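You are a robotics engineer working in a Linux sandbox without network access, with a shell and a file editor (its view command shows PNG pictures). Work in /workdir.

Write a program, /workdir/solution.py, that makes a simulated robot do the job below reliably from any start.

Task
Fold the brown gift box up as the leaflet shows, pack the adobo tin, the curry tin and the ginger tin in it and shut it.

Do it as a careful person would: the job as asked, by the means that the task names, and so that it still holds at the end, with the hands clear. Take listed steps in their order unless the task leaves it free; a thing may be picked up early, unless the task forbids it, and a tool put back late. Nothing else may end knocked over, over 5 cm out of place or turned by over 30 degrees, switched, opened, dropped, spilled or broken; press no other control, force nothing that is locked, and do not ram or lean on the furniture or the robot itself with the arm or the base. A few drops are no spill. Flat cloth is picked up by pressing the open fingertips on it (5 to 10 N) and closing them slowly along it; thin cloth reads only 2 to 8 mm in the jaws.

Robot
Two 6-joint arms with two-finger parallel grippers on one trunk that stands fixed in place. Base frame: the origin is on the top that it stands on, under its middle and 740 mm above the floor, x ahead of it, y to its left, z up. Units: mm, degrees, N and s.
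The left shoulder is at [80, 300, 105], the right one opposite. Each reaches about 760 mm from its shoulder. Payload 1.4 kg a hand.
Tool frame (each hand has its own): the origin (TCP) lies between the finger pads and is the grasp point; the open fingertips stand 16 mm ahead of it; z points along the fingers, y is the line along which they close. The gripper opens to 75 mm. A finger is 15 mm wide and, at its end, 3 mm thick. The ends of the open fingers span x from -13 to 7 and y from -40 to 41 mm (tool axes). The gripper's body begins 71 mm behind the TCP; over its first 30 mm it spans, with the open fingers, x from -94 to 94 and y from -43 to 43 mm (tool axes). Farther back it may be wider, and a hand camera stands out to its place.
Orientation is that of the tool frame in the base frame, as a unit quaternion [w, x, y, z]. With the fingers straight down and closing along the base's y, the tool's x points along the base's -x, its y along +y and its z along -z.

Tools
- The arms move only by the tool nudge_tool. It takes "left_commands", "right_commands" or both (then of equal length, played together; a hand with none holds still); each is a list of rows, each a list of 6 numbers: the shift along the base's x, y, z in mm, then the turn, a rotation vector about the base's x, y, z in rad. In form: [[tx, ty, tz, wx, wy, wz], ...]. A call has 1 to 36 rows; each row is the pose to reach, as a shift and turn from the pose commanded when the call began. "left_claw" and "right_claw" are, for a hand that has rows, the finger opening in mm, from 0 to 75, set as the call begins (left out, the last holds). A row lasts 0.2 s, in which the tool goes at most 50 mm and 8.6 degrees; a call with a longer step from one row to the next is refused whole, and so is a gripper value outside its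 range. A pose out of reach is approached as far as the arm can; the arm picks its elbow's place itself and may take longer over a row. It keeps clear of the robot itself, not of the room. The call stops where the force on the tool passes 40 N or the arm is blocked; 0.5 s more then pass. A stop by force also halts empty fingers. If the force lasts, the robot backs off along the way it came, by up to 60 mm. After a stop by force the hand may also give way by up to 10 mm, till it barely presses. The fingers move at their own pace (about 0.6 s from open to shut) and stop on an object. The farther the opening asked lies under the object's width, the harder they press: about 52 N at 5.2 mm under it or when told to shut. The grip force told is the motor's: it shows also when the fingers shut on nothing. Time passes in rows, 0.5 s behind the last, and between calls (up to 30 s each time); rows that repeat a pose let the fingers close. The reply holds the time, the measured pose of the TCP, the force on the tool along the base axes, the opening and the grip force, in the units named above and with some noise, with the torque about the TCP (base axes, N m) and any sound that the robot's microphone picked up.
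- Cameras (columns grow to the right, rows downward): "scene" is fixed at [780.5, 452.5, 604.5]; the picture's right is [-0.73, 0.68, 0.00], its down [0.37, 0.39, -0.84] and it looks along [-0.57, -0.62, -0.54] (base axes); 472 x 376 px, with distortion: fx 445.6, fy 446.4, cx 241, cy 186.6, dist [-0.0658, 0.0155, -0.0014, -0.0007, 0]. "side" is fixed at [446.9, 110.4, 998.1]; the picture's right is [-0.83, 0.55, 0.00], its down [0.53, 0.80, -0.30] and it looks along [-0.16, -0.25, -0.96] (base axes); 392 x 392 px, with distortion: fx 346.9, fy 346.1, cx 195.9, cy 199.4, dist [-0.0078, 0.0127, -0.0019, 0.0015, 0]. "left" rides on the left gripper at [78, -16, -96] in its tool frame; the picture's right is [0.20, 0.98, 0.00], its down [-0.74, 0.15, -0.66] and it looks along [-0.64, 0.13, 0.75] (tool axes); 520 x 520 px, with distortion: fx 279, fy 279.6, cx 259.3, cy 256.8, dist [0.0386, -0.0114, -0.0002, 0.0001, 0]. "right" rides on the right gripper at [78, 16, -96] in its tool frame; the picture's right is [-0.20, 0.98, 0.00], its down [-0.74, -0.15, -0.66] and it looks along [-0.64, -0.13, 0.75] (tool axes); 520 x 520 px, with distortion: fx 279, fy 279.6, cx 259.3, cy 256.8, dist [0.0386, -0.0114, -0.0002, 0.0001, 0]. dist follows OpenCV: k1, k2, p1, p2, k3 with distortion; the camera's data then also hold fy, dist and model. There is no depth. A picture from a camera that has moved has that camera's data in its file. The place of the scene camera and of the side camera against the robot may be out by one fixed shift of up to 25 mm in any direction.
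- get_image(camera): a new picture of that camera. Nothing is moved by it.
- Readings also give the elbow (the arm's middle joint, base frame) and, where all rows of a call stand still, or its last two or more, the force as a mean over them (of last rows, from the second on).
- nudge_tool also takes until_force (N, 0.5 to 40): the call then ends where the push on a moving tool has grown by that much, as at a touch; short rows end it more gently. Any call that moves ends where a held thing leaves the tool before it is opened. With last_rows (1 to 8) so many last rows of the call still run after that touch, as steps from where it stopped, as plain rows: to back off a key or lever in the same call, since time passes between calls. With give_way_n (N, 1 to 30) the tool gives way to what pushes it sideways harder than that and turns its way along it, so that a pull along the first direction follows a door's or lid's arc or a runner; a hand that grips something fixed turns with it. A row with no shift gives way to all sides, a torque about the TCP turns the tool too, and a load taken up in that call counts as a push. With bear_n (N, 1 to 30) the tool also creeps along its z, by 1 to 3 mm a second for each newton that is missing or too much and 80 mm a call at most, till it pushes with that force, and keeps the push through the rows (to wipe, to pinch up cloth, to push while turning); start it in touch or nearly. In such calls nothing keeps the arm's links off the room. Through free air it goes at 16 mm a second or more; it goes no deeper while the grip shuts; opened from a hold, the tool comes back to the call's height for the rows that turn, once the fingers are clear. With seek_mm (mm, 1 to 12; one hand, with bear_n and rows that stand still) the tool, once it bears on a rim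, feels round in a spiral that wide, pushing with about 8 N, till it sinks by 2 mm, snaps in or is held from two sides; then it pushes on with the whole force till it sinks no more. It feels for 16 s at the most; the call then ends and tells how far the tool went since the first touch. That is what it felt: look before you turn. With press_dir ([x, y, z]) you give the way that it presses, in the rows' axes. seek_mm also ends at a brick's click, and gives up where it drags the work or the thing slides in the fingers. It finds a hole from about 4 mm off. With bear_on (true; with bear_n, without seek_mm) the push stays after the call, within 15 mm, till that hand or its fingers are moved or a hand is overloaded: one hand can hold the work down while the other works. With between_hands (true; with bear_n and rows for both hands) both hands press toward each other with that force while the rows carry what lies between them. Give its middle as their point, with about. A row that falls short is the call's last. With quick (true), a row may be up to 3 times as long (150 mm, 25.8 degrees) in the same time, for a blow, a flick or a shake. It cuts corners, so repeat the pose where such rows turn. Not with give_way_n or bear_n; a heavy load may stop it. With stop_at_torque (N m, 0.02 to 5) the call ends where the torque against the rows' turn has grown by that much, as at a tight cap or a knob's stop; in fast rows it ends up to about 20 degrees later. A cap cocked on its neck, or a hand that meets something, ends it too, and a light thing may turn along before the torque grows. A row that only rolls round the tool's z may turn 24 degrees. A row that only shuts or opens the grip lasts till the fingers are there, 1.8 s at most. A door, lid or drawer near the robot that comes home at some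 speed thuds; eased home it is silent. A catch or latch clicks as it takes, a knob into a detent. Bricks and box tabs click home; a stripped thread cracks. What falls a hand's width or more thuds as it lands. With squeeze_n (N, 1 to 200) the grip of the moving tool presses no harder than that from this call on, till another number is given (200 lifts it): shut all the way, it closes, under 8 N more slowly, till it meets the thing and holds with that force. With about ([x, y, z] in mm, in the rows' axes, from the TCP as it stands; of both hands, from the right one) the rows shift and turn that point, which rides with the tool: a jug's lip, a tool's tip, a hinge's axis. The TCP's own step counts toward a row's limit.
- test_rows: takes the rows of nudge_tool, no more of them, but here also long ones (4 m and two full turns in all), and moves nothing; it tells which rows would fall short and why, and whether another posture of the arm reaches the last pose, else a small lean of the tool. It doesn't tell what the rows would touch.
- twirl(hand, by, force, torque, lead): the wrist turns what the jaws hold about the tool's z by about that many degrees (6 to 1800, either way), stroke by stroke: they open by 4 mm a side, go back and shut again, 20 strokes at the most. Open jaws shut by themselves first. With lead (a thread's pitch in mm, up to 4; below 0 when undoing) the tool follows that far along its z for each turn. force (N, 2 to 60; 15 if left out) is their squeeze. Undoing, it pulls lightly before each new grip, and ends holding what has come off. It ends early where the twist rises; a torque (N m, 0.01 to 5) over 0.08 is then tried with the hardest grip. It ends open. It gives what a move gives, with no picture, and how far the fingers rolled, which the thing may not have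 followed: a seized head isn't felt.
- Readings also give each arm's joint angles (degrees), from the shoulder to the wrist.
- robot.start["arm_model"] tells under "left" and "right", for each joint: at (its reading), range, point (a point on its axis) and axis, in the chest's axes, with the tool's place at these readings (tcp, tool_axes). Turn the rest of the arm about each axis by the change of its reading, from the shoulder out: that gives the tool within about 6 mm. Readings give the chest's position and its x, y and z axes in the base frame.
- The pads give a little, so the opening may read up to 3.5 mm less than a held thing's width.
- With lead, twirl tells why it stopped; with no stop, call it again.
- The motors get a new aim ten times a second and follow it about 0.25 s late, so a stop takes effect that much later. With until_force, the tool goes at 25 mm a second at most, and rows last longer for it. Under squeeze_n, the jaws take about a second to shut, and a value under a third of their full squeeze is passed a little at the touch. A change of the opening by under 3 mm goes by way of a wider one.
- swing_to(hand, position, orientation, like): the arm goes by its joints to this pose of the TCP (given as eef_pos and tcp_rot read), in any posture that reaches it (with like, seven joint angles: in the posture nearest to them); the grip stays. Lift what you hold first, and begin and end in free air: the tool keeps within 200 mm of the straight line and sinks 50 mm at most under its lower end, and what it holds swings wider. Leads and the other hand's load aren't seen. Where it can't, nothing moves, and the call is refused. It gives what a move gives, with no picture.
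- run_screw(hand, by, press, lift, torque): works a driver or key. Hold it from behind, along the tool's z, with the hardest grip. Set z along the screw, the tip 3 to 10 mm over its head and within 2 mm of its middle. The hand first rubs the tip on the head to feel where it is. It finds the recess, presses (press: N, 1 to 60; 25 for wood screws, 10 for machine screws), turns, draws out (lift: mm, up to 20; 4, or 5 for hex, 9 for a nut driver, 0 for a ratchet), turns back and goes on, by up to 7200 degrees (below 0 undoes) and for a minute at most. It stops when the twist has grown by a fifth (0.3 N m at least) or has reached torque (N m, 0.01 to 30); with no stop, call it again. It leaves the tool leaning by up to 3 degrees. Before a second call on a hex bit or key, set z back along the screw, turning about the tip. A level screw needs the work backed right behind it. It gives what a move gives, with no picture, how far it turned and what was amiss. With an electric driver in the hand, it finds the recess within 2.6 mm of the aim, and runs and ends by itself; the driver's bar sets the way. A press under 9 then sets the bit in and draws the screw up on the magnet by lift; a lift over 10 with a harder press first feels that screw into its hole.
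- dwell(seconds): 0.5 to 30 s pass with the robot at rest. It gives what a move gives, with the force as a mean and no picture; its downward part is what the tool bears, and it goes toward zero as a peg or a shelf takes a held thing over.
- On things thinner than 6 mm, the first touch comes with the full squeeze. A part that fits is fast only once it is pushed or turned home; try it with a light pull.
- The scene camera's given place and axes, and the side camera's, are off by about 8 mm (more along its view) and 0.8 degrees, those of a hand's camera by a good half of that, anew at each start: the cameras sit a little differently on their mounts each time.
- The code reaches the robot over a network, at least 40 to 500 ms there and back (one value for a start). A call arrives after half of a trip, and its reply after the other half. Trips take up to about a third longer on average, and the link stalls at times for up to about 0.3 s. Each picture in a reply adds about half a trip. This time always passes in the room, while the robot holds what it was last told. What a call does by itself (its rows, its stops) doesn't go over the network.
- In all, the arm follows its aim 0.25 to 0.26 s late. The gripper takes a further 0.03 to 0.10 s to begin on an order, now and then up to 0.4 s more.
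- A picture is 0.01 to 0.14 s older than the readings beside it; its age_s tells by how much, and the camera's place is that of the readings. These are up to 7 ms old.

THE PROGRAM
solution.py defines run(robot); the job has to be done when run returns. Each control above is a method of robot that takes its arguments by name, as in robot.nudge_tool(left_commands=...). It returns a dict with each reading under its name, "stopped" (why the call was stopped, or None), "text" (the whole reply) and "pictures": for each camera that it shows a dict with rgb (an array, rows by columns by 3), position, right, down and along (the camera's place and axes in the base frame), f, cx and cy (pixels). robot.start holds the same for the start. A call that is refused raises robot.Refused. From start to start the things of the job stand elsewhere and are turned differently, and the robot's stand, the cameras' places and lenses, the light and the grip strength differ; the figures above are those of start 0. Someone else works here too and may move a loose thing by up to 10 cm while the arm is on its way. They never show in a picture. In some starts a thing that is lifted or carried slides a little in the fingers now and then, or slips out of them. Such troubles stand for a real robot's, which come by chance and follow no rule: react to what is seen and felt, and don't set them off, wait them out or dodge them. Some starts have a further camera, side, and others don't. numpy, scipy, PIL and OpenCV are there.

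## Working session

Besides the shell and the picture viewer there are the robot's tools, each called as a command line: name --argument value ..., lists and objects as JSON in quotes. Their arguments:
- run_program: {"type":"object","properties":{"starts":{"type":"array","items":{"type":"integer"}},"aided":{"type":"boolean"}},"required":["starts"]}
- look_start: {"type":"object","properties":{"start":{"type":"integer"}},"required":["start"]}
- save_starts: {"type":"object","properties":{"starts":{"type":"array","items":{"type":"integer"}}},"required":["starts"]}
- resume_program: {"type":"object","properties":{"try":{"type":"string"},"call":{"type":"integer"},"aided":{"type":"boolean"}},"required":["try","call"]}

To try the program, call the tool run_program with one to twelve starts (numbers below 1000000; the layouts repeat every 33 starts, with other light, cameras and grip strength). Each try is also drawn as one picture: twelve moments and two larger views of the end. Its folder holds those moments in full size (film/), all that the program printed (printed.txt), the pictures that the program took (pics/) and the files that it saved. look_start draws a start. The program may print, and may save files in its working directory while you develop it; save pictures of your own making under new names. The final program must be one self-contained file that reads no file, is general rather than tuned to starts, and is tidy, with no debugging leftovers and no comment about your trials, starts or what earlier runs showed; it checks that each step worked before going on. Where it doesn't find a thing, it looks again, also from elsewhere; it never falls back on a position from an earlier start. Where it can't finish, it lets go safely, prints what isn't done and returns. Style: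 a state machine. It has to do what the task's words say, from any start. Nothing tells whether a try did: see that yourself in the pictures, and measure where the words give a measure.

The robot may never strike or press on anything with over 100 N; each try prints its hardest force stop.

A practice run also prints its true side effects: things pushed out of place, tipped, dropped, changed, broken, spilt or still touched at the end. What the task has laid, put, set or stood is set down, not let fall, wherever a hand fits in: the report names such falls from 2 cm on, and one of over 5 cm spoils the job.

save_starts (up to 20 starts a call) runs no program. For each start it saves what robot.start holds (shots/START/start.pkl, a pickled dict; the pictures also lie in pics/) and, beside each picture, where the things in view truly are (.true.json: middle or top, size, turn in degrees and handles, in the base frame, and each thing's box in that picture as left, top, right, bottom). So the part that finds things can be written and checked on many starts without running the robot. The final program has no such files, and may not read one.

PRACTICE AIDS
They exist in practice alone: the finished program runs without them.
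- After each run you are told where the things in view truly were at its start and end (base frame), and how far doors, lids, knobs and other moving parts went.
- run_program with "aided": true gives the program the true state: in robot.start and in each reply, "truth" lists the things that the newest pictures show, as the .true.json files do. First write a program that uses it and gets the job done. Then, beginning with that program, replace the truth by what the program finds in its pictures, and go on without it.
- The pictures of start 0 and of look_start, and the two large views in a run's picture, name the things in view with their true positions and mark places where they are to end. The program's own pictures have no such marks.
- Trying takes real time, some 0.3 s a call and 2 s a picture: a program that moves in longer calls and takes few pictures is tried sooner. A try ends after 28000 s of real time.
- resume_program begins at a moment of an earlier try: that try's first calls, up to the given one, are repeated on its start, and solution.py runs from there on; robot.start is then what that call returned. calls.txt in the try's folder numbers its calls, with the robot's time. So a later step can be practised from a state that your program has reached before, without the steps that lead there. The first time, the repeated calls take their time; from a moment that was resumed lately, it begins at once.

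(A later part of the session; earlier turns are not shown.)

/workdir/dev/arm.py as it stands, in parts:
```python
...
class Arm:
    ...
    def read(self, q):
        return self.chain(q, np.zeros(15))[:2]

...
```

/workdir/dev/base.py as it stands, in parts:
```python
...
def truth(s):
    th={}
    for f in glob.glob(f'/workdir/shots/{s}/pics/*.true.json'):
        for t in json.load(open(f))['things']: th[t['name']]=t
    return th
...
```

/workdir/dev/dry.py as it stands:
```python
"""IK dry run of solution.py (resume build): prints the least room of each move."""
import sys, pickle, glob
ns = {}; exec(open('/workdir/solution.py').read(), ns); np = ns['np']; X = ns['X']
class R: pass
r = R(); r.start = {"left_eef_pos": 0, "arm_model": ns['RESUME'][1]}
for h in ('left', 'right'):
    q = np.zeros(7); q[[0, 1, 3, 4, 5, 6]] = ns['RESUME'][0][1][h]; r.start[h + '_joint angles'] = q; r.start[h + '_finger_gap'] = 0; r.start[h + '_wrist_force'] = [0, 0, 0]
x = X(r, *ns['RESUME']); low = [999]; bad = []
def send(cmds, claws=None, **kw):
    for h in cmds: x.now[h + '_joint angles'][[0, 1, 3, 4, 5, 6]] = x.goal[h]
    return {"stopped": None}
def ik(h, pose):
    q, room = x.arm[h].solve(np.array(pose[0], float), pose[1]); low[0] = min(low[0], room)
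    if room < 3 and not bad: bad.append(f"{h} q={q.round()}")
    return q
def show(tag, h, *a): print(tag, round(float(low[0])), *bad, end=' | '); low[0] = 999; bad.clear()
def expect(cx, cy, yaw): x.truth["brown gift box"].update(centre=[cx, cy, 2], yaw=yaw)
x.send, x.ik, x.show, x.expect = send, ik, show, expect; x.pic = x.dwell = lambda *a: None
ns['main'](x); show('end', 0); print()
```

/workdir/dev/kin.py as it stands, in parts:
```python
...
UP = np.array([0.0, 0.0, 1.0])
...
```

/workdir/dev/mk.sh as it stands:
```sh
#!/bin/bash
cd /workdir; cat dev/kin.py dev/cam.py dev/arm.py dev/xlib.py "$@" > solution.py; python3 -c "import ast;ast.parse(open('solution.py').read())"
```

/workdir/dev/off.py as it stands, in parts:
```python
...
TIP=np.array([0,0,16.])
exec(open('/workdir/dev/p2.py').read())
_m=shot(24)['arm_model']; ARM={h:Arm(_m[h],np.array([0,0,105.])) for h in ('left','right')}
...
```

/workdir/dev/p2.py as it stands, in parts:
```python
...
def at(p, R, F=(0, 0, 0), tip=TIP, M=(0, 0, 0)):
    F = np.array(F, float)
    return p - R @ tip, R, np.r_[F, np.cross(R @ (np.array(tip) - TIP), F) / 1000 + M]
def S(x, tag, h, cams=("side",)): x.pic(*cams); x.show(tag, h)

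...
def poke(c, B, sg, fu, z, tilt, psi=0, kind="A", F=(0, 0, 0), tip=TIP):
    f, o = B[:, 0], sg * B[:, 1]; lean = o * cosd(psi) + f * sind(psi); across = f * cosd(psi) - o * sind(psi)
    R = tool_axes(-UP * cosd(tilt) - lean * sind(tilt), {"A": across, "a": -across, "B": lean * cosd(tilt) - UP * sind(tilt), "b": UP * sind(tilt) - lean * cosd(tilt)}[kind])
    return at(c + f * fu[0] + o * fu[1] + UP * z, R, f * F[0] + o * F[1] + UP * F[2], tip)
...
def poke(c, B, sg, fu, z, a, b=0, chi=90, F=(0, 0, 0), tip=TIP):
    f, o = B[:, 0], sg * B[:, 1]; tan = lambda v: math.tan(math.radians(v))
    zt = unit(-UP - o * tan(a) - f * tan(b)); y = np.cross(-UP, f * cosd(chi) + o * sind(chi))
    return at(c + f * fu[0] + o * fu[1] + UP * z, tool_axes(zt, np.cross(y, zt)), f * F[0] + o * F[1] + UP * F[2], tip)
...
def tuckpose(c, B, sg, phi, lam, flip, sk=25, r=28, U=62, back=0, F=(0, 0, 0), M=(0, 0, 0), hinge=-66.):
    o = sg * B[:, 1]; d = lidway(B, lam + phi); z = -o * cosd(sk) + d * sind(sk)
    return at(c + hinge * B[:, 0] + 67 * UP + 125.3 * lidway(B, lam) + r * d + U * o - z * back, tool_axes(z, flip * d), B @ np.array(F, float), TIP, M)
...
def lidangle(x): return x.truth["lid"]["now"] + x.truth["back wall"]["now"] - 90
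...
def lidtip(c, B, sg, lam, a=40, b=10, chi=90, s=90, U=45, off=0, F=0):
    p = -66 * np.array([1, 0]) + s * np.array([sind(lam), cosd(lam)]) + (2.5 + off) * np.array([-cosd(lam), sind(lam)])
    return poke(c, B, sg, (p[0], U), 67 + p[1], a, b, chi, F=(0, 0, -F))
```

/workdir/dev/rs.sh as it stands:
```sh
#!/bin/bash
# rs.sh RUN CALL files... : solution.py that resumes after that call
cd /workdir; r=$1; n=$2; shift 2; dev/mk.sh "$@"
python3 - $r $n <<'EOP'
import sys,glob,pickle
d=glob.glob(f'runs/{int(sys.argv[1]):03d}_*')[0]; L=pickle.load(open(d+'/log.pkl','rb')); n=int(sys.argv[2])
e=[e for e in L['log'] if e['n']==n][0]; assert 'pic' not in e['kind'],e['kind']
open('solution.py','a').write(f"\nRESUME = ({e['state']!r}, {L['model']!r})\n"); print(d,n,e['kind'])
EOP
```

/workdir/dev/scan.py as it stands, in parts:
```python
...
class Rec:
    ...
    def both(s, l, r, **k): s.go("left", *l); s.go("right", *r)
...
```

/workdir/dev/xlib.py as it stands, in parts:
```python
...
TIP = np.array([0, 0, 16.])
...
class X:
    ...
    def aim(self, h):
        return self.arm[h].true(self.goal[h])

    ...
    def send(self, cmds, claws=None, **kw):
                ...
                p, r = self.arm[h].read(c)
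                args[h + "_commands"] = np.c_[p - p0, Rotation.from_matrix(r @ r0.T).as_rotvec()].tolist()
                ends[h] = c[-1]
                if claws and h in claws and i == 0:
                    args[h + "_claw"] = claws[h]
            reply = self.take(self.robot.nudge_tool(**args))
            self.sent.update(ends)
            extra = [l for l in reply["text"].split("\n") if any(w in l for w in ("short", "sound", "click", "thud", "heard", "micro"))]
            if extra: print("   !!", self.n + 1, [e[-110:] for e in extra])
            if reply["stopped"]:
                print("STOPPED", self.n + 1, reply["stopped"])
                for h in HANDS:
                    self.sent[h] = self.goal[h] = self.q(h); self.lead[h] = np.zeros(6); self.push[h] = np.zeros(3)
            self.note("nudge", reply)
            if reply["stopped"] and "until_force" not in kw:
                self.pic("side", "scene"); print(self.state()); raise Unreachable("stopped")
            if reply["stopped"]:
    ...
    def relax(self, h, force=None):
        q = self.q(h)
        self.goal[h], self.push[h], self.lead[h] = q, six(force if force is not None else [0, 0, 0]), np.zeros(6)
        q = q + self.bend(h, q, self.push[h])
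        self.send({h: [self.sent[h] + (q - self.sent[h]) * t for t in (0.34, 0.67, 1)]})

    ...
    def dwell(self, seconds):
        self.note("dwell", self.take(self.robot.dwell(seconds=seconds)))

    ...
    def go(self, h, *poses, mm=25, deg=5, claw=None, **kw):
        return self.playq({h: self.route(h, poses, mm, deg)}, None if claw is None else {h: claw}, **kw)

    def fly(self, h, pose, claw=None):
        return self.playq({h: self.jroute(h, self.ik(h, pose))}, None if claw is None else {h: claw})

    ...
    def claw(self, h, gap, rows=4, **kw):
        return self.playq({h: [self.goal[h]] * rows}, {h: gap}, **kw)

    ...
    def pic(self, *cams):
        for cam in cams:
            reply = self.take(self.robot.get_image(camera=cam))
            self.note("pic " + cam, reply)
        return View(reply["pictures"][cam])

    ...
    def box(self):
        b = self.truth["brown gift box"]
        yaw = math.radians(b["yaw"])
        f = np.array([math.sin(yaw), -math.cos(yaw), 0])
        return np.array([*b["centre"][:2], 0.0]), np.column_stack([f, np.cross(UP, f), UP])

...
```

View /workdir/tmp/a.png

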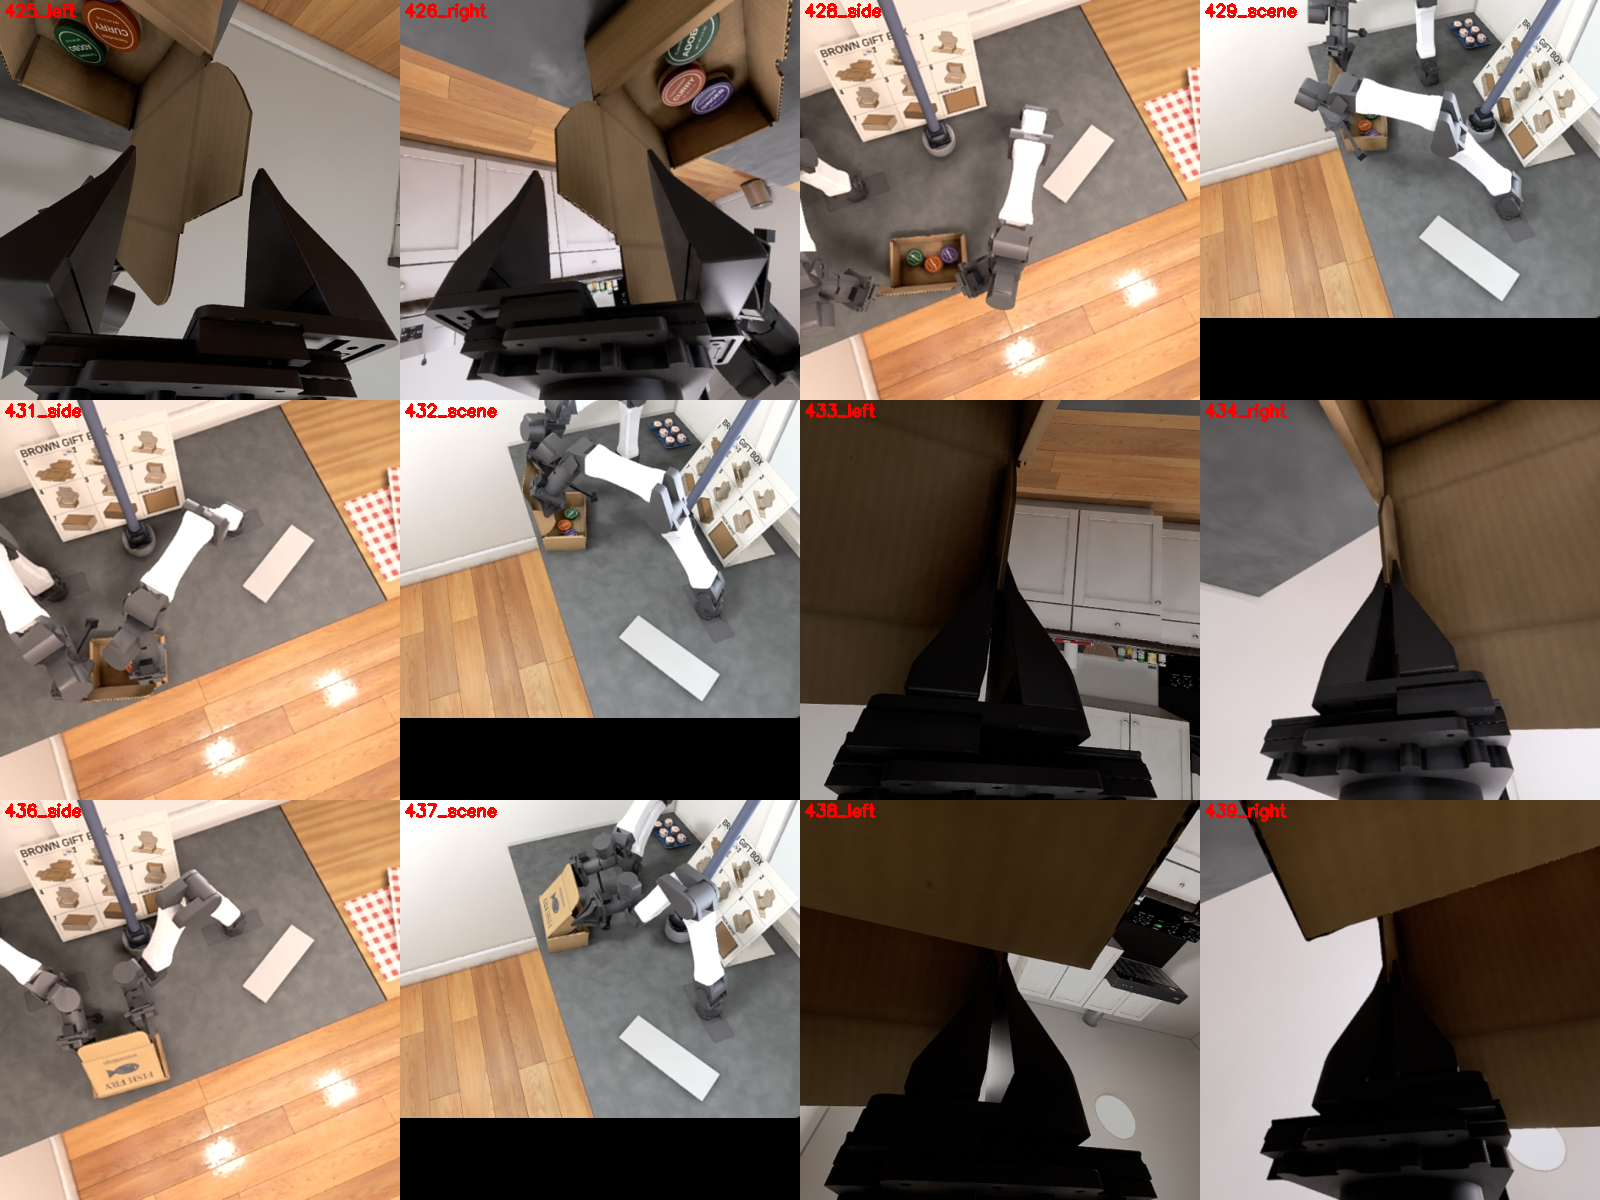

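```bash
cd /workdir; cat >> dev/p2.py <<'EOF'
def unwing(x, h, sg):
    c, B = x.box(); p, R = x.aim(h); x.relax(h); x.claw(h, 16); p, R = x.aim(h)
    x.go(h, (p - R[:, 2] * 45, R), (p - R[:, 2] * 45 + sg * B[:, 1] * 70 + UP * 15, R))
def tuck(x, h, g, sg, lam0=58, p0=25, to=None, sk=13):
    c, B = x.box(); y0 = x.truth["brown gift box"]["yaw"] % 360
    T = lambda phi, lam, **k: tuckpose(c, B, sg, phi, lam, 1, sk, **{"r": 33, "U": 68, **k})
    R = tuckpose(c, B, sg, p0, lam0, 1, 5)[1]; tip = T(0, lam0); tip = tip[0] + tip[1] @ TIP; o = sg * B[:, 1]
    x.fly(h, at(tip + o * 55, R)[:2], claw=50); x.go(h, at(tip, R)); S(x, "at flap", h, ("side", "scene", h))
    x.go(h, T(p0, lam0), claw=0, squeeze_n=200, mm=6, hold=4); S(x, "flap grip", h, ("side", "scene"))
    x.go(h, *[T(p, lam0) for p in (45, 65, 85, 108)]); S(x, "flap bent", h, ("side", "scene", h))
    a = [[T(105, 64), T(102, 68), T(99, 71)], [lidtip(c, B, -sg, l, 40, 18, F=2) for l in (64, 68, 71)]]
    x.both(*a[::1 if h == "left" else -1]); S(x, "flap in", h, ("side", "scene", h))
    x.go(h, T(93, 71), claw=12); x.go(h, T(93, 71, back=60), mm=10); S(x, "flap free", h, ("side", "scene", h))
    x.go(g, lidtip(c, B, -sg, 80, 40, 18, F=3), lidtip(c, B, -sg, 90, 40, 18, F=5), lidtip(c, B, -sg, 91, 40, 18, F=12), mm=8); S(x, "pressed", g, ("side", "scene", h))
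    x.go(g, lidtip(c, B, -sg, 90, 40, 18, off=3), lidtip(c, B, -sg, 90, 40, 18, off=70)); S(x, "shut", g, ("side", "scene", h))
EOF
cat > dev/e40.py <<'EOF'
def main(x):
    x.pic("side"); N = "right"; F = "left"
    unwing(x, N, 1); S(x, "N off", N); c, B = x.box()
    x.fly(N, lidtip(c, B, 1, 45, 40, 18, off=45, U=150)[:2], claw=0); x.go(N, lidtip(c, B, 1, 45, 40, 18, off=25), lidtip(c, B, 1, 45, 40, 18, F=1.5), mm=12); S(x, "N on", N, ("side", "scene"))
    unwing(x, F, -1); S(x, "F off", F); c, B = x.box()
    x.go(N, lidtip(c, B, 1, 52, 40, 18, F=2), lidtip(c, B, 1, 58, 40, 18, F=2), mm=8); S(x, "58", N, ("side", "scene"))
    tuck(x, F, N, -1)
    x.dwell(20); S(x, "later", F, ("side", "scene", F))
EOF
dev/rs.sh 69 373 dev/p2.py dev/e40.py; python3 dev/dry.py
```

```text
runs/069_start24 373 nudge
N off 6 | N on 15 | F off 7 | 58 40 | at flap 13 | flap grip 12 | flap bent 12 | flap in 28 | flap free 20 | pressed 40 | shut 37 | later 999 | end 999 | 
```

resume_program --try "069_start24" --call 373 --aided true

```text
start 24: the program ran to its end; ended at 814 s after 50 calls; force stops 0; side effects: none; picture: runs/070_start24/film.png
truly, at the start (base frame, mm): brown gift box middle [325.0, 6.0, 2.0], turned 112.0 degrees; adobo tin middle [277.0, 308.0, 17.0], turned 20.0 degrees; brown gift box inside top [321.0, 4.0, 3.0], turned 112.0 degrees; curry tin middle [234.0, 385.0, 17.0], turned 29.0 degrees; ginger tin middle [192.0, 462.0, 17.0], turned 38.0 degrees; brown gift box left inner wall middle [401.0, -187.0, 2.0], turned to 0.0 degrees (shut 90.0, open 0.0); brown gift box left wall top middle [388.0, -154.0, 2.0], turned to 0.0 degrees (shut 90.0, open 0.0); brown gift box left outer wall middle [375.0, -121.0, 2.0], turned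 to 0.0 degrees (shut 90.0, open 0.0); brown gift box left back ear middle [284.0, -149.0, 2.0], turned to 0.0 degrees (shut 90.0, open 0.0); brown gift box left front ear middle [461.0, -79.0, 2.0], turned to -0.0 degrees (shut 90.0, open 0.0); white tin board middle [234.0, 385.0, 4.0], turned 29.0 degrees; brown gift box left lid wing middle [189.0, -173.0, 2.0], turned to 0.0 degrees (shut 90.0, open 0.0); brown gift box back wall middle [235.0, -30.0, 2.0], turned to -0.0 degrees (shut 90.0, open 0.0); brown gift box front wall middle [414.0, 41.0, 2.0], turned to 0.0 degrees (shut 90.0, open 0.0); brown gift box lid middle [147.0, -65.0, 2.0], turned to -0.0 degrees (shut 90.0, open 0.0); brown gift box tuck flap middle [62.0, -99.0, 2.0], turned to -0.0 degrees (shut 90.0, open 0.0)
truly, at the end (base frame, mm): brown gift box middle [366.0, -209.0, 2.0], turned -92.0 degrees; adobo tin middle [344.0, -256.0, 12.0], turned -130.0 degrees; ginger tin middle [348.0, -155.0, 12.0], turned -155.0 degrees; brown gift box left front ear middle [331.0, -107.0, 35.0], turned to 89.5 degrees (shut 90.0, open 0.0); brown gift box left wall top middle [369.0, -109.0, 67.0], turned to 84.4 degrees (shut 90.0, open 0.0); brown gift box left outer wall middle [369.0, -105.0, 34.0], turned to 89.6 degrees (shut 90.0, open 0.0); brown gift box front wall middle [299.0, -207.0, 34.0], turned to 84.3 degrees (shut 90.0, open 0.0); brown gift box left lid wing middle [385.0, -113.0, 116.0], turned to 79.5 degrees (shut 90.0, open 0.0); brown gift box left inner wall middle [369.0, -112.0, 35.0], turned to 95.0 degrees (shut 90.0, open 0.0); brown gift box tuck flap middle [371.0, -209.0, 209.0], turned to -3.1 degrees (shut 90.0, open 0.0); brown gift box lid middle [404.0, -210.0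, 124.0], turned to 21.5 degrees (shut 90.0, open 0.0); brown gift box right front ear middle [324.0, -308.0, 35.0], turned to 89.6 degrees (shut 90.0, open 0.0); brown gift box right lid wing middle [379.0, -306.0, 116.0], turned to 79.1 degrees (shut 90.0, open 0.0); brown gift box right wall top middle [363.0, -309.0, 67.0], turned to 88.3 degrees (shut 90.0, open 0.0); brown gift box right inner wall middle [363.0, -305.0, 35.0], turned to 91.0 degrees (shut 90.0, open 0.0); brown gift box right outer wall middle [362.0, -312.0, 34.0], turned to 89.5 degrees (shut 90.0, open 0.0)
truly, parts that move: brown gift box left inner wall turns from 90 (shut) to 0 (open) degrees: 0 at the start, 0 to 95 on the way, 95 at the end; brown gift box left wall top turns from 90 (shut) to 0 (open) degrees: 0 at the start, 0 to 85.8 on the way, 84.4 at the end; brown gift box left outer wall turns from 90 (shut) to 0 (open) degrees: 0 at the start, 0 to 90 on the way, 89.6 at the end; brown gift box left back ear turns from 90 (shut) to 0 (open) degrees: 0 at the start, 0 to 0 on the way, 0 at the end; brown gift box left front ear turns from 90 (shut) to 0 (open) degrees: -0 at the start, -0 to 89.5 on the way, 89.5 at the end; brown gift box left lid wing turns from 90 (shut) to 0 (open) degrees: 0 at the start, 0 to 96 on the way, 79.5 at the end; brown gift box back wall turns from 90 (shut) to 0 (open) degrees: -0 at the start, -0 to 91.2 on the way, 91.2 at the end; brown gift box front wall turns from 90 (shut) to 0 (open) degrees: 0 at the start, 0 to 84.3 on the way, 84.3 at the end
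)"]
383 N on r tip=[ 99.1  44.4 106.3] err=[103.3  -0.6 -26.1] rot=[-29.  21. -77.] gap=0 box 370,-154,5 y-92 t2 bw=91 fw=84 lbe=90 lfe=90 liw=95 llw=94 low=90 lwt=84 l=43 rbe=90 rfe=90 riw=91 rlw=97 row=90 rwt=88 tf=-3
387 F off l tip=[  58.7 -162.1  112.7] err=[ 0.4 -0.6 -4. ] rot=[-1. -0. -0.] gap=16 box 369,-155,2 y-92 t0 bw=91 fw=84 lbe=90 lfe=90 liw=95 llw=80 low=90 lwt=84 l=22 rbe=90 rfe=90 riw=91 rlw=97 row=90 rwt=88 tf=-3
390 58 r tip=[112.   43.2  95.2] err=[103.   -1.8 -21.6] rot=[-30.  21. -76.] gap=0 box 369,-155,2 y-92 t0 bw=91 fw=84 lbe=90 lfe=90 liw=95 llw=80 low=90 lwt=84 l=22 rbe=90 rfe=90 riw=91 rlw=97 row=90 rwt=88 tf=-3
395 at flap l tip=[  67.5 -122.1  149.5] err=[ 0.4 -0.  -1.4] rot=[0. 0. 0.] gap=50 box 366,-209,2 y-92 t0 bw=91 fw=84 lbe=90 lfe=90 liw=95 llw=80 low=90 lwt=84 l=22 rbe=90 rfe=90 riw=91 rlw=79 row=90 rwt=88 tf=-3
398 flap grip l tip=[  71.6 -122.   136.9] err=[-0.3  0.1 -0.5] rot=[ 0. -0. -0.] gap=0 box 366,-209,2 y-92 t0 bw=91 fw=84 lbe=90 lfe=90 liw=95 llw=80 low=90 lwt=84 l=22 rbe=90 rfe=90 riw=91 rlw=79 row=90 rwt=88 tf=-3
402 flap bent l tip=[  46.8 -121.8  100. ] err=[-0.3  0.3 -1.4] rot=[ 0. -0. -0.] gap=0 box 366,-209,2 y-92 t0 bw=91 fw=84 lbe=90 lfe=90 liw=95 llw=80 low=90 lwt=84 l=22 rbe=90 rfe=90 riw=91 rlw=79 row=90 rwt=88 tf=-3
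406 flap in l tip=[  58.3 -122.7   73.2] err=[ 1.3 -0.6 -2.1] rot=[-0. -1. -0.] gap=0 box 366,-209,2 y-92 t0 bw=91 fw=84 lbe=90 lfe=90 liw=95 llw=80 low=90 lwt=84 l=22 rbe=90 rfe=90 riw=91 rlw=79 row=90 rwt=88 tf=-3
411 flap free l tip=[  56.2 -180.4   87. ] err=[-0.5  0.2 -2. ] rot=[0. 0. 0.] gap=12 box 366,-209,2 y-92 t0 bw=91 fw=84 lbe=90 lfe=90 liw=95 llw=80 low=90 lwt=84 l=22 rbe=90 rfe=90 riw=91 rlw=79 row=90 rwt=88 tf=-3
   !! 412 ["ed as far as the arm can: row 7 (row 7: the arm would meet the robot's body; short by 10.0 mm and 2.0 degrees)"]
415 pressed r tip=[131.9 -16.3  59.4] err=[109.   -7.2  -8.5] rot=[-28.  23. -73.] gap=0 box 366,-209,2 y-92 t0 bw=91 fw=84 lbe=90 lfe=90 liw=95 llw=80 low=90 lwt=84 l=22 rbe=90 rfe=90 riw=91 rlw=79 row=90 rwt=88 tf=-3
419 shut r tip=[112.4 -15.  130.9] err=[89.6 -5.9 -8.6] rot=[-34.  23. -73.] gap=0 box 366,-209,2 y-92 t0 bw=91 fw=84 lbe=90 lfe=90 liw=95 llw=80 low=90 lwt=84 l=22 rbe=90 rfe=90 riw=91 rlw=79 row=90 rwt=88 tf=-3
423 later l tip=[  57.1 -182.2   86.6] err=[ 0.3 -1.7 -2.4] rot=[0. 0. 0.] gap=12 box 366,-209,2 y-92 t0 bw=91 fw=84 lbe=90 lfe=90 liw=95 llw=80 low=90 lwt=84 l=22 rbe=90 rfe=90 riw=91 rlw=79 row=90 rwt=88 tf=-3
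```

```bash
cd /workdir; head -4 runs/070_start24/printed.txt | cut -c1-420; python3 - <<'EOF'
import pickle,numpy as np
L=pickle.load(open('/workdir/runs/070_start24/log.pkl','rb'))['log']
for e in L[:10]:
    r=e['reply']
    if 'right_eef_pos' in r: print(e['n'],e['kind'],np.round(e['state'][0]['right']),np.round(r['right_joint angles']),np.round(r['left_joint angles']), [l for l in r['text'].split('\n') if 'short' in l])
EOF
```

```text
378 N off r tip=[ 66.7 148.9 126.2] err=[-1.3 -1.2  0.3] rot=[-0.  0. -0.] gap=16 box 370,-154,5 y-92 t2 bw=91 fw=84 lbe=90 lfe=90 liw=95 llw=94 low=90 lwt=84 l=43 rbe=90 rfe=90 riw=91 rlw=97 row=90 rwt=88 tf=-3
   !! 379 ["hed as far as the arm can: row 3 (row 3: the arm would meet the robot's body; short by 2.0 mm and 5.0 degrees)"]
383 N on r tip=[ 99.1  44.4 106.3] err=[103.3  -0.6 -26.1] rot=[-29.  21. -77.] gap=0 box 370,-154,5 y-92 t2 bw=91 fw=84 lbe=90 lfe=90 liw=95 llw=94 low=90 lwt=84 l=43 rbe=90 rfe=90 riw=91 rlw=97 row=90 rwt=88 tf=-3
387 F off l tip=[  58.7 -162.1  112.7] err=[ 0.4 -0.6 -4. ] rot=[-1. -0. -0.] gap=16 box 369,-155,2 y-92 t0 bw=91 fw=84 lbe=90 lfe=90 liw=95 llw=80 low=90 lwt=84 l=22 rbe=90 rfe=90 riw=91 rlw=97 row=90 rwt=88 tf=-3
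375 nudge [ 34. -49. 165.  -8. 128.  21.] [ 34. -49.   0. 165.  -8. 128.  21.] [ 73.  26.   0. 126. -60. 162.   8.] []
376 nudge [ 34. -49. 165.  -8. 128.  21.] [ 34. -49.   0. 165.  -8. 128.  21.] [ 73.  26.   0. 126. -60. 164.   8.] []
377 nudge [ 11. -83. 161.  25. 106.  12.] [ 12. -81.   0. 162.  23. 108.  13.] [ 73.  26.   0. 126. -60. 164.   8.] []
379 nudge [-18.   2.  94.  75.  46. -95.] [ 10. -77.   0. 159.  26. 104.   8.] [ 73.  26.   0. 126. -60. 164.   8.] ["right hand out of reach, approached as far as the arm can: row 3 (row 3: the arm would meet the robot's body; short by 2.0 mm and 5.0 degrees)"]
380 nudge [-19.   5.  92.  76.  44. -98.] [  3. -76.   0. 159.  25.  95.   6.] [ 73.  26.   0. 126. -60. 164.   8.] []
381 nudge [  3. -11. 115.  51.  51. -69.] [ 72. -48.   0. 155.  34. 155.  52.] [ 73.  26.   0. 126. -60. 164.   8.] []
```

```bash
cd /workdir; cat >> dev/p2.py <<'EOF'
def unwing(x, h, sg, out=45):
    c, B = x.box(); x.relax(h); x.claw(h, 16); p, R = x.aim(h)
    x.go(h, (p - R[:, 2] * 35, R), (p - R[:, 2] * 35 + sg * B[:, 1] * out + UP * 10, R))
EOF
cat > dev/e40.py <<'EOF'
def main(x):
    x.pic("side"); N = "right"; F = "left"
    x.go(F, (*x.aim(F), -UP * 3.5))
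    unwing(x, N, 1); S(x, "N off", N); c, B = x.box()
    x.go(N, poke(c, B, 1, (-20, 135), 135, 5, 50, 0), poke(c, B, 1, (-45, 110), 150, 30, 25, 45), claw=0); S(x, "N via", N)
    x.go(N, lidtip(c, B, 1, 45, 40, 18, off=25), lidtip(c, B, 1, 45, 40, 18, F=1.5), mm=12); S(x, "N on", N, ("side", "scene"))
    unwing(x, F, -1); S(x, "F off", F); c, B = x.box()
    x.go(N, lidtip(c, B, 1, 52, 40, 18, F=2), lidtip(c, B, 1, 58, 40, 18, F=2), mm=8); S(x, "58", N, ("side", "scene"))
    tuck(x, F, N, -1)
    x.dwell(20); S(x, "later", F, ("side", "scene", F))
EOF
sed -i 's/            if extra: print("   !!", self.n + 1, \[e\[-110:\] for e in extra\])/            if extra: print("   !!", self.n + 1, [e[-110:] for e in extra])\n            if any("short by" in e for e in extra): self.note("nudge", reply); raise Unreachable("short")/' dev/xlib.py
dev/rs.sh 69 373 dev/p2.py dev/e40.py; python3 dev/dry.py
```

```text
runs/069_start24 373 nudge
N off 11 | N via 16 | N on 35 | F off 9 | 58 40 | at flap 13 | flap grip 12 | flap bent 12 | flap in 28 | flap free 20 | pressed 40 | shut 37 | later 999 | end 999 | 
```

resume_program --try "069_start24" --call 373 --aided true

```text
start 24: the program ran to its end; ended at 820 s after 52 calls; force stops 0; side effects: none; picture: runs/071_start24/film.png
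truly, at the start (base frame, mm): brown gift box middle [325.0, 6.0, 2.0], turned 112.0 degrees; adobo tin middle [277.0, 308.0, 17.0], turned 20.0 degrees; brown gift box inside top [321.0, 4.0, 3.0], turned 112.0 degrees; curry tin middle [234.0, 385.0, 17.0], turned 29.0 degrees; ginger tin middle [192.0, 462.0, 17.0], turned 38.0 degrees; brown gift box left inner wall middle [401.0, -187.0, 2.0], turned to 0.0 degrees (shut 90.0, open 0.0); brown gift box left wall top middle [388.0, -154.0, 2.0], turned to 0.0 degrees (shut 90.0, open 0.0); brown gift box left outer wall middle [375.0, -121.0, 2.0], turned to 0.0 degrees (shut 90.0, open 0.0); brown gift box left back ear middle [284.0, -149.0, 2.0], turned to 0.0 degrees (shut 90.0, open 0.0); brown gift box left front ear middle [461.0, -79.0, 2.0], turned to -0.0 degrees (shut 90.0, open 0.0); white tin board middle [234.0, 385.0, 4.0], turned 29.0 degrees; brown gift box left lid wing middle [189.0, -173.0, 2.0], turned to 0.0 degrees (shut 90.0, open 0.0); brown gift box back wall middle [235.0, -30.0, 2.0], turned to -0.0 degrees (shut 90.0, open 0.0); brown gift box front wall middle [414.0, 41.0, 2.0], turned to 0.0 degrees (shut 90.0, open 0.0); brown gift box lid middle [147.0, -65.0, 2.0], turned to -0.0 degrees (shut 90.0, open 0.0); brown gift box tuck flap middle [62.0, -99.0, 2.0], turned to -0.0 degrees (shut 90.0, open 0.0)
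truly, at the end (base frame, mm): brown gift box middle [262.0, -120.0, 2.0], turned -140.0 degrees; adobo tin middle [209.0, -138.0, 12.0], turned 180.0 degrees; brown gift box inside top [264.0, -123.0, 3.0], turned -140.0 degrees; curry tin middle [271.0, -121.0, 12.0], turned 161.0 degrees; ginger tin middle [291.0, -69.0, 12.0], turned 157.0 degrees; brown gift box left front ear middle [313.0, -26.0, 35.0], turned to 89.5 degrees (shut 90.0, open 0.0); brown gift box left wall top middle [338.0, -55.0, 67.0], turned to 84.4 degrees (shut 90.0, open 0.0); brown gift box lid middle [285.0, -147.0, 123.0], turned to 23.8 degrees (shut 90.0, open 0.0); brown gift box left lid wing middle [343.0, -69.0, 114.0], turned to 84.4 degrees (shut 90.0, open 0.0); brown gift box left outer wall middle [341.0, -53.0, 34.0], turned to 89.6 degrees (shut 90.0, open 0.0); brown gift box tuck flap middle [261.0, -119.0, 206.0], turned to -2.5 degrees (shut 90.0, open 0.0); brown gift box right lid wing middle [198.0, -193.0, 114.0], turned to 80.6 degrees (shut 90.0, open 0.0); brown gift box back wall middle [303.0, -168.0, 34.0], turned to 91.2 degrees (shut 90.0, open 0.0); brown gift box front wall middle [218.0, -69.0, 34.0], turned to 84.3 degrees (shut 90.0, open 0.0); brown gift box right wall top middle [185.0, -185.0, 67.0], turned to 88.3 degrees (shut 90.0, open 0.0); brown gift box right inner wall middle [188.0, -182.0, 35.0], turned to 91.1 degrees (shut 90.0, open 0.0)
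truly, parts that move: brown gift box left inner wall turns from 90 (shut) to 0 (open) degrees: 0 at the start, 0 to 95 on the way, 95 at the end; brown gift box left wall top turns from 90 (shut) to 0 (open) degrees: 0 at the start, 0 to 84.4 on the way, 84.4 at the end; brown gift box left outer wall turns from 90 (shut) to 0 (open) degrees: 0 at the start, 0 to 89.6 on the way, 89.6 at the end; brown gift box left back ear turns from 90 (shut) to 0 (open) degrees: 0 at the start, 0 to 89.6 on the way, 89.6 at the end; brown gift box left front ear turns from 90 (shut) to 0 (open) degrees: -0 at the start, -0 to 89.5 on the way, 89.5 at the end; brown gift box left lid wing turns from 90 (shut) to 0 (open) degrees: 0 at the start, 0 to 96.8 on the way, 84.4 at the end; brown gift box back wall turns from 90 (shut) to 0 (open) degrees: -0 at the start, -0 to 91.2 on the way, 91.2 at the end; brown gift box front wall turns from 90 (shut) to 0 (open) degrees: 0 at the start, 0 to 84.3 on the way, 84.3 at the end
-0.] gap=0 box 370,-156,6 y-92 t2 bw=85 fw=84 lbe=90 lfe=90 liw=95 llw=94 low=90 lwt=84 l=43 rbe=90 rfe=90 riw=91 rlw=88 row=90 rwt=88 tf=-3
384 N on r tip=[-11.2  49.3 130.2] err=[ 0.6  1.  -2.2] rot=[ 1. -1. -1.] gap=0 box 365,-152,2 y-95 t0 bw=91 fw=84 lbe=90 lfe=90 liw=95 llw=97 low=90 lwt=84 l=43 rbe=90 rfe=90 riw=91 rlw=88 row=90 rwt=88 tf=-3
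388 F off l tip=[  43.7 -133.2  108.3] err=[-1.4 -2.5 -2.1] rot=[-2. -0.  0.] gap=16 box 363,-152,2 y-94 t0 bw=91 fw=84 lbe=90 lfe=90 liw=95 llw=88 low=90 lwt=84 l=41 rbe=90 rfe=90 riw=91 rlw=88 row=90 rwt=88 tf=-3
391 58 r tip=[-20.7  46.3 122.4] err=[-9.6  0.3  5.5] rot=[-0.  3. -1.] gap=0 box 348,-149,2 y-100 t0 bw=91 fw=84 lbe=90 lfe=90 liw=95 llw=87 low=90 lwt=84 l=40 rbe=90 rfe=90 riw=91 rlw=88 row=90 rwt=88 tf=-2
397 at flap l tip=[ 94.4 -56.8 151.2] err=[-0.4  1.7  0.3] rot=[-0.  0. -0.] gap=50 box 342,-170,2 y-122 t0 bw=91 fw=84 lbe=90 lfe=90 liw=95 llw=86 low=90 lwt=84 l=31 rbe=90 rfe=90 riw=91 rlw=86 row=90 rwt=88 tf=-2
400 flap grip l tip=[ 98.4 -55.5 136.6] err=[-0.8  1.2 -0.8] rot=[-0. -0. -0.] gap=0 box 342,-170,2 y-122 t0 bw=91 fw=84 lbe=90 lfe=90 liw=95 llw=86 low=90 lwt=84 l=31 rbe=90 rfe=90 riw=91 rlw=86 row=90 rwt=88 tf=-2
404 flap bent l tip=[ 76.1 -66.3  99.2] err=[-0.2 -0.4 -2.2] rot=[-0. -1. -0.] gap=0 box 342,-170,2 y-122 t0 bw=91 fw=84 lbe=90 lfe=90 liw=95 llw=86 low=90 lwt=84 l=31 rbe=90 rfe=90 riw=91 rlw=86 row=90 rwt=88 tf=-2
408 flap in l tip=[ 51.5 -63.4  73.3] err=[ 1.3 -1.  -2. ] rot=[ 0. -1.  0.] gap=0 box 305,-152,2 y-127 t0 bw=91 fw=84 lbe=90 lfe=90 liw=95 llw=86 low=90 lwt=84 l=32 rbe=90 rfe=90 riw=91 rlw=86 row=90 rwt=88 tf=-3
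413 flap free l tip=[  75.2 -114.6   86.8] err=[-0.4  0.6 -2.2] rot=[-0. -0. -0.] gap=12 box 304,-152,2 y-127 t0 bw=91 fw=84 lbe=90 lfe=90 liw=95 llw=86 low=90 lwt=84 l=32 rbe=90 rfe=90 riw=91 rlw=86 row=90 rwt=88 tf=-3
417 pressed r tip=[-75.7  46.4  28.9] err=[ 12.4  43.8 -39.1] rot=[12. -4. -3.] gap=0 box 262,-120,2 y-140 t0 bw=91 fw=84 lbe=90 lfe=90 liw=95 llw=84 low=90 lwt=84 l=26 rbe=90 rfe=90 riw=91 rlw=83 row=90 rwt=88 tf=-3
421 shut r tip=[-87.2   2.4 139.4] err=[ 0.8 -0.3 -0.1] rot=[-0.  0. -0.] gap=0 box 262,-120,2 y-140 t0 bw=91 fw=84 lbe=90 lfe=90 liw=95 llw=84 low=90 lwt=84 l=24 rbe=90 rfe=90 riw=91 rlw=81 row=90 rwt=88 tf=-2
425 later l tip=[  46.3 -108.    90.9] err=[-1.8 -1.1  1.9] rot=[-0.  0. -0.] gap=12 box 262,-120,2 y-140 t0 bw=91 fw=84 lbe=90 lfe=90 liw=95 llw=84 low=90 lwt=84 l=24 rbe=90 rfe=90 riw=91 rlw=81 row=90 rwt=88 tf=-2
```

```bash
cd /workdir; cat > dev/e40.py <<'EOF'
def main(x):
    x.pic("side"); N = "right"; F = "left"
    x.go(F, (*x.aim(F), -UP * 5))
    unwing(x, N, 1); S(x, "N off", N); c, B = x.box()
    x.go(N, poke(c, B, 1, (-10, 135), 145, 5, 50, 0), poke(c, B, 1, (-15, 110), 180, 30, 25, 45), claw=0); S(x, "N via", N)
    L = lambda l, s, **k: lidtip(c, B, 1, l, 40, 22, s=s, U=35, **k)
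    x.go(N, L(44, 135, off=25), L(45, 135, F=1.5), mm=12); S(x, "N on", N, ("side", "scene"))
    unwing(x, F, -1); S(x, "F off", F, ("side", "scene")); c, B = x.box()
    x.go(N, L(52, 121, F=3), mm=6); S(x, "52", N, ("side", "scene"))
    x.go(N, L(60, 110, F=3), mm=6); S(x, "60", N, ("side", "scene", F))
    if x.truth["lid"]["now"] < 50: return
    tuck(x, F, N, -1, lam0=lidangle(x))
    x.dwell(20); S(x, "later", F, ("side", "scene", F))
EOF
sed -i 's/\[lidtip(c, B, -sg, l, 40, 18, F=2) for l in (64, 68, 71)\]/[lidtip(c, B, -sg, l, 40, 22, s=108, U=35, F=2) for l in (64, 68, 71)]/; s/lidtip(c, B, -sg, \([0-9]*\), 40, 18,/lidtip(c, B, -sg, \1, 40, 22, s=108, U=35,/g' dev/p2.py
dev/rs.sh 69 373 dev/p2.py dev/e40.py; python3 dev/dry.py
```

```text
runs/069_start24 373 nudge
N off 11 | N via 16 | N on 28 | F off 9 | 52 38 | 60 42 | end 999 | 
```

resume_program --try "069_start24" --call 373 --aided true

```text
start 24: the program ran to its end; ended at 821 s after 56 calls; force stops 0; side effects: none; picture: runs/072_start24/film.png
truly, at the start (base frame, mm): brown gift box middle [325.0, 6.0, 2.0], turned 112.0 degrees; adobo tin middle [277.0, 308.0, 17.0], turned 20.0 degrees; brown gift box inside top [321.0, 4.0, 3.0], turned 112.0 degrees; curry tin middle [234.0, 385.0, 17.0], turned 29.0 degrees; ginger tin middle [192.0, 462.0, 17.0], turned 38.0 degrees; brown gift box left inner wall middle [401.0, -187.0, 2.0], turned to 0.0 degrees (shut 90.0, open 0.0); brown gift box left wall top middle [388.0, -154.0, 2.0], turned to 0.0 degrees (shut 90.0, open 0.0); brown gift box left outer wall middle [375.0, -121.0, 2.0], turned to 0.0 degrees (shut 90.0, open 0.0); brown gift box left back ear middle [284.0, -149.0, 2.0], turned to 0.0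 degrees (shut 90.0, open 0.0); brown gift box left front ear middle [461.0, -79.0, 2.0], turned to -0.0 degrees (shut 90.0, open 0.0); white tin board middle [234.0, 385.0, 4.0], turned 29.0 degrees; brown gift box left lid wing middle [189.0, -173.0, 2.0], turned to 0.0 degrees (shut 90.0, open 0.0); brown gift box back wall middle [235.0, -30.0, 2.0], turned to -0.0 degrees (shut 90.0, open 0.0); brown gift box front wall middle [414.0, 41.0, 2.0], turned to 0.0 degrees (shut 90.0, open 0.0); brown gift box lid middle [147.0, -65.0, 2.0], turned to -0.0 degrees (shut 90.0, open 0.0); brown gift box tuck flap middle [62.0, -99.0, 2.0], turned to -0.0 degrees (shut 90.0, open 0.0)
truly, at the end (base frame, mm): brown gift box middle [374.0, -217.0, 2.0], turned -112.0 degrees; brown gift box tuck flap middle [300.0, -186.0, 123.0], turned to -3.3 degrees (shut 90.0, open 0.0); brown gift box lid middle [378.0, -218.0, 89.0], turned to 67.7 degrees (shut 90.0, open 0.0); brown gift box front wall middle [311.0, -191.0, 34.0], turned to 84.3 degrees (shut 90.0, open 0.0); brown gift box left front ear middle [376.0, -109.0, 35.0], turned to 89.5 degrees (shut 90.0, open 0.0); brown gift box left lid wing middle [404.0, -129.0, 67.0], turned to 88.6 degrees (shut 90.0, open 0.0); brown gift box right lid wing middle [333.0, -300.0, 67.0], turned to 88.6 degrees (shut 90.0, open 0.0); brown gift box left wall top middle [412.0, -124.0, 67.0], turned to 84.4 degrees (shut 90.0, open 0.0); brown gift box right wall top middle [335.0, -309.0, 67.0], turned to 88.3 degrees (shut 90.0, open 0.0); brown gift box left outer wall middle [413.0, -121.0, 34.0], turned to 89.6 degrees (shut 90.0, open 0.0); brown gift box back wall middle [432.0, -241.0, 34.0], turned to 91.2 degrees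 (shut 90.0, open 0.0); white tin board middle [232.0, 387.0, 4.0], turned 30.0 degrees
truly, parts that move: brown gift box left inner wall turns from 90 (shut) to 0 (open) degrees: 0 at the start, 0 to 95 on the way, 95 at the end; brown gift box left wall top turns from 90 (shut) to 0 (open) degrees: 0 at the start, 0 to 84.4 on the way, 84.4 at the end; brown gift box left outer wall turns from 90 (shut) to 0 (open) degrees: 0 at the start, 0 to 89.6 on the way, 89.6 at the end; brown gift box left back ear turns from 90 (shut) to 0 (open) degrees: 0 at the start, 0 to 89.6 on the way, 89.6 at the end; brown gift box left front ear turns from 90 (shut) to 0 (open) degrees: -0 at the start, -0 to 89.5 on the way, 89.5 at the end; brown gift box left lid wing turns from 90 (shut) to 0 (open) degrees: 0 at the start, 0 to 96.9 on the way, 88.6 at the end; brown gift box back wall turns from 90 (shut) to 0 (open) degrees: -0 at the start, -0 to 91.2 on the way, 91.2 at the end; brown gift box front wall turns from 90 (shut) to 0 (open) degrees: 0 at the start, 0 to 84.3 on the way, 84.3 at the end
0. -1.] gap=0 box 365,-153,2 y-95 t0 bw=91 fw=84 lbe=90 lfe=90 liw=95 llw=97 low=90 lwt=84 l=43 rbe=90 rfe=90 riw=91 rlw=88 row=90 rwt=88 tf=-3
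389 F off l tip=[  42.8 -127.2  107.4] err=[-2.2 -2.  -2.7] rot=[-1.  0.  0.] gap=16 box 361,-148,2 y-95 t0 bw=91 fw=84 lbe=90 lfe=90 liw=95 llw=88 low=90 lwt=84 l=41 rbe=90 rfe=90 riw=91 rlw=88 row=90 rwt=88 tf=-1
392 52 r tip=[ 38.4  41.6 138.7] err=[ 8.7  5.4 -4.7] rot=[ 1. -2. -1.] gap=0 box 363,-147,2 y-95 t0 bw=91 fw=84 lbe=90 lfe=90 liw=95 llw=88 low=90 lwt=84 l=56 rbe=90 rfe=90 riw=91 rlw=88 row=90 rwt=88 tf=-1
396 60 r tip=[ 48.4  39.8 119.7] err=[11.3  3.4 -4.5] rot=[ 1. -3. -1.] gap=0 box 369,-146,2 y-93 t0 bw=91 fw=84 lbe=90 lfe=90 liw=95 llw=88 low=90 lwt=84 l=66 rbe=90 rfe=90 riw=91 rlw=88 row=90 rwt=88 tf=-1
401 at flap l tip=[ 126.8 -103.3  129.7] err=[0.2 0.9 1.6] rot=[ 0. -0.  0.] gap=50 box 371,-218,2 y-112 t0 bw=91 fw=84 lbe=90 lfe=90 liw=95 llw=88 low=90 lwt=84 l=66 rbe=90 rfe=90 riw=91 rlw=88 row=90 rwt=88 tf=-3
404 flap grip l tip=[ 128.6 -102.7  112.2] err=[-0.4  0.8 -1.9] rot=[ 0. -0. -0.] gap=0 box 371,-218,2 y-112 t0 bw=91 fw=84 lbe=90 lfe=90 liw=95 llw=88 low=90 lwt=84 l=66 rbe=90 rfe=90 riw=91 rlw=88 row=90 rwt=88 tf=-3
408 flap bent l tip=[ 100.6 -113.9   80.4] err=[ 0.2 -0.7 -2.1] rot=[ 0. -1.  0.] gap=0 box 371,-218,2 y-112 t0 bw=91 fw=84 lbe=90 lfe=90 liw=95 llw=88 low=90 lwt=84 l=66 rbe=90 rfe=90 riw=91 rlw=88 row=90 rwt=88 tf=-3
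412 flap in l tip=[ 106.7 -109.1   71.6] err=[-0.4 -0.3 -3.7] rot=[-0.  0. -0.] gap=0 box 373,-216,2 y-112 t0 bw=91 fw=84 lbe=90 lfe=90 liw=95 llw=89 low=90 lwt=84 l=75 rbe=90 rfe=90 riw=91 rlw=89 row=90 rwt=88 tf=-3
417 flap free l tip=[ 124.8 -163.7   88.6] err=[-1.   0.5 -0.5] rot=[0. 0. 0.] gap=12 box 373,-216,2 y-112 t0 bw=91 fw=84 lbe=90 lfe=90 liw=95 llw=89 low=90 lwt=84 l=75 rbe=90 rfe=90 riw=91 rlw=89 row=90 rwt=88 tf=-3
421 pressed r tip=[ 63.2 -11.3  65.8] err=[ 4.6  6.2 -1.8] rot=[ 2. -1. -1.] gap=0 box 373,-217,2 y-112 t0 bw=91 fw=84 lbe=90 lfe=90 liw=95 llw=89 low=90 lwt=84 l=89 rbe=90 rfe=90 riw=91 rlw=89 row=90 rwt=88 tf=-8
425 shut r tip=[ 60.  -16.6 139.1] err=[ 0.5  0.6 -0.4] rot=[-0.  0. -0.] gap=0 box 374,-217,2 y-112 t0 bw=91 fw=84 lbe=90 lfe=90 liw=95 llw=89 low=90 lwt=84 l=68 rbe=90 rfe=90 riw=91 rlw=89 row=90 rwt=88 tf=-3
429 later l tip=[ 128.2 -165.5   87.5] err=[ 1.1 -0.8 -1.5] rot=[0. 0. 0.] gap=12 box 374,-217,2 y-112 t0 bw=91 fw=84 lbe=90 lfe=90 liw=95 llw=89 low=90 lwt=84 l=68 rbe=90 rfe=90 riw=91 rlw=89 row=90 rwt=88 tf=-3
```

```bash
cd /workdir; python3 - <<'EOF'
import re
s=open('/workdir/dev/p2.py').read()
i=s.rindex('def tuck(')
t=s[i:].replace('x.fly(h, at(tip + o * 55, R)[:2], claw=50)','x.go(h, poke(c, B, sg, (60, 150), 130, 55, 55, -40), at(tip + o * 55, R), claw=50)')
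open('/workdir/dev/p2.py','w').write(s[:i]+t)
EOF
cat > dev/e41.py <<'EOF'
def main(x):
    x.pic("side"); N = "right"; F = "left"; c, B = x.box()
    L = lambda l, s, **k: lidtip(c, B, 1, l, 40, 22, s=s, U=35, **k)
    x.go(N, L(52, 121, F=2), L(57, 112, F=2), mm=6); S(x, "60", N, ("side", "scene", F))
    tuck(x, F, N, -1, lam0=max(58, lidangle(x)))
    x.dwell(20); S(x, "later", F, ("side", "scene", F))
EOF
dev/rs.sh 72 387 dev/p2.py dev/e41.py; python3 dev/dry.py
```

```text
runs/072_start24 387 nudge
60 36 | at flap 13 | flap grip 10 | flap bent 13 | flap in 29 | flap free 20 | pressed 34 | shut 34 | later 999 | end 999 | 
```

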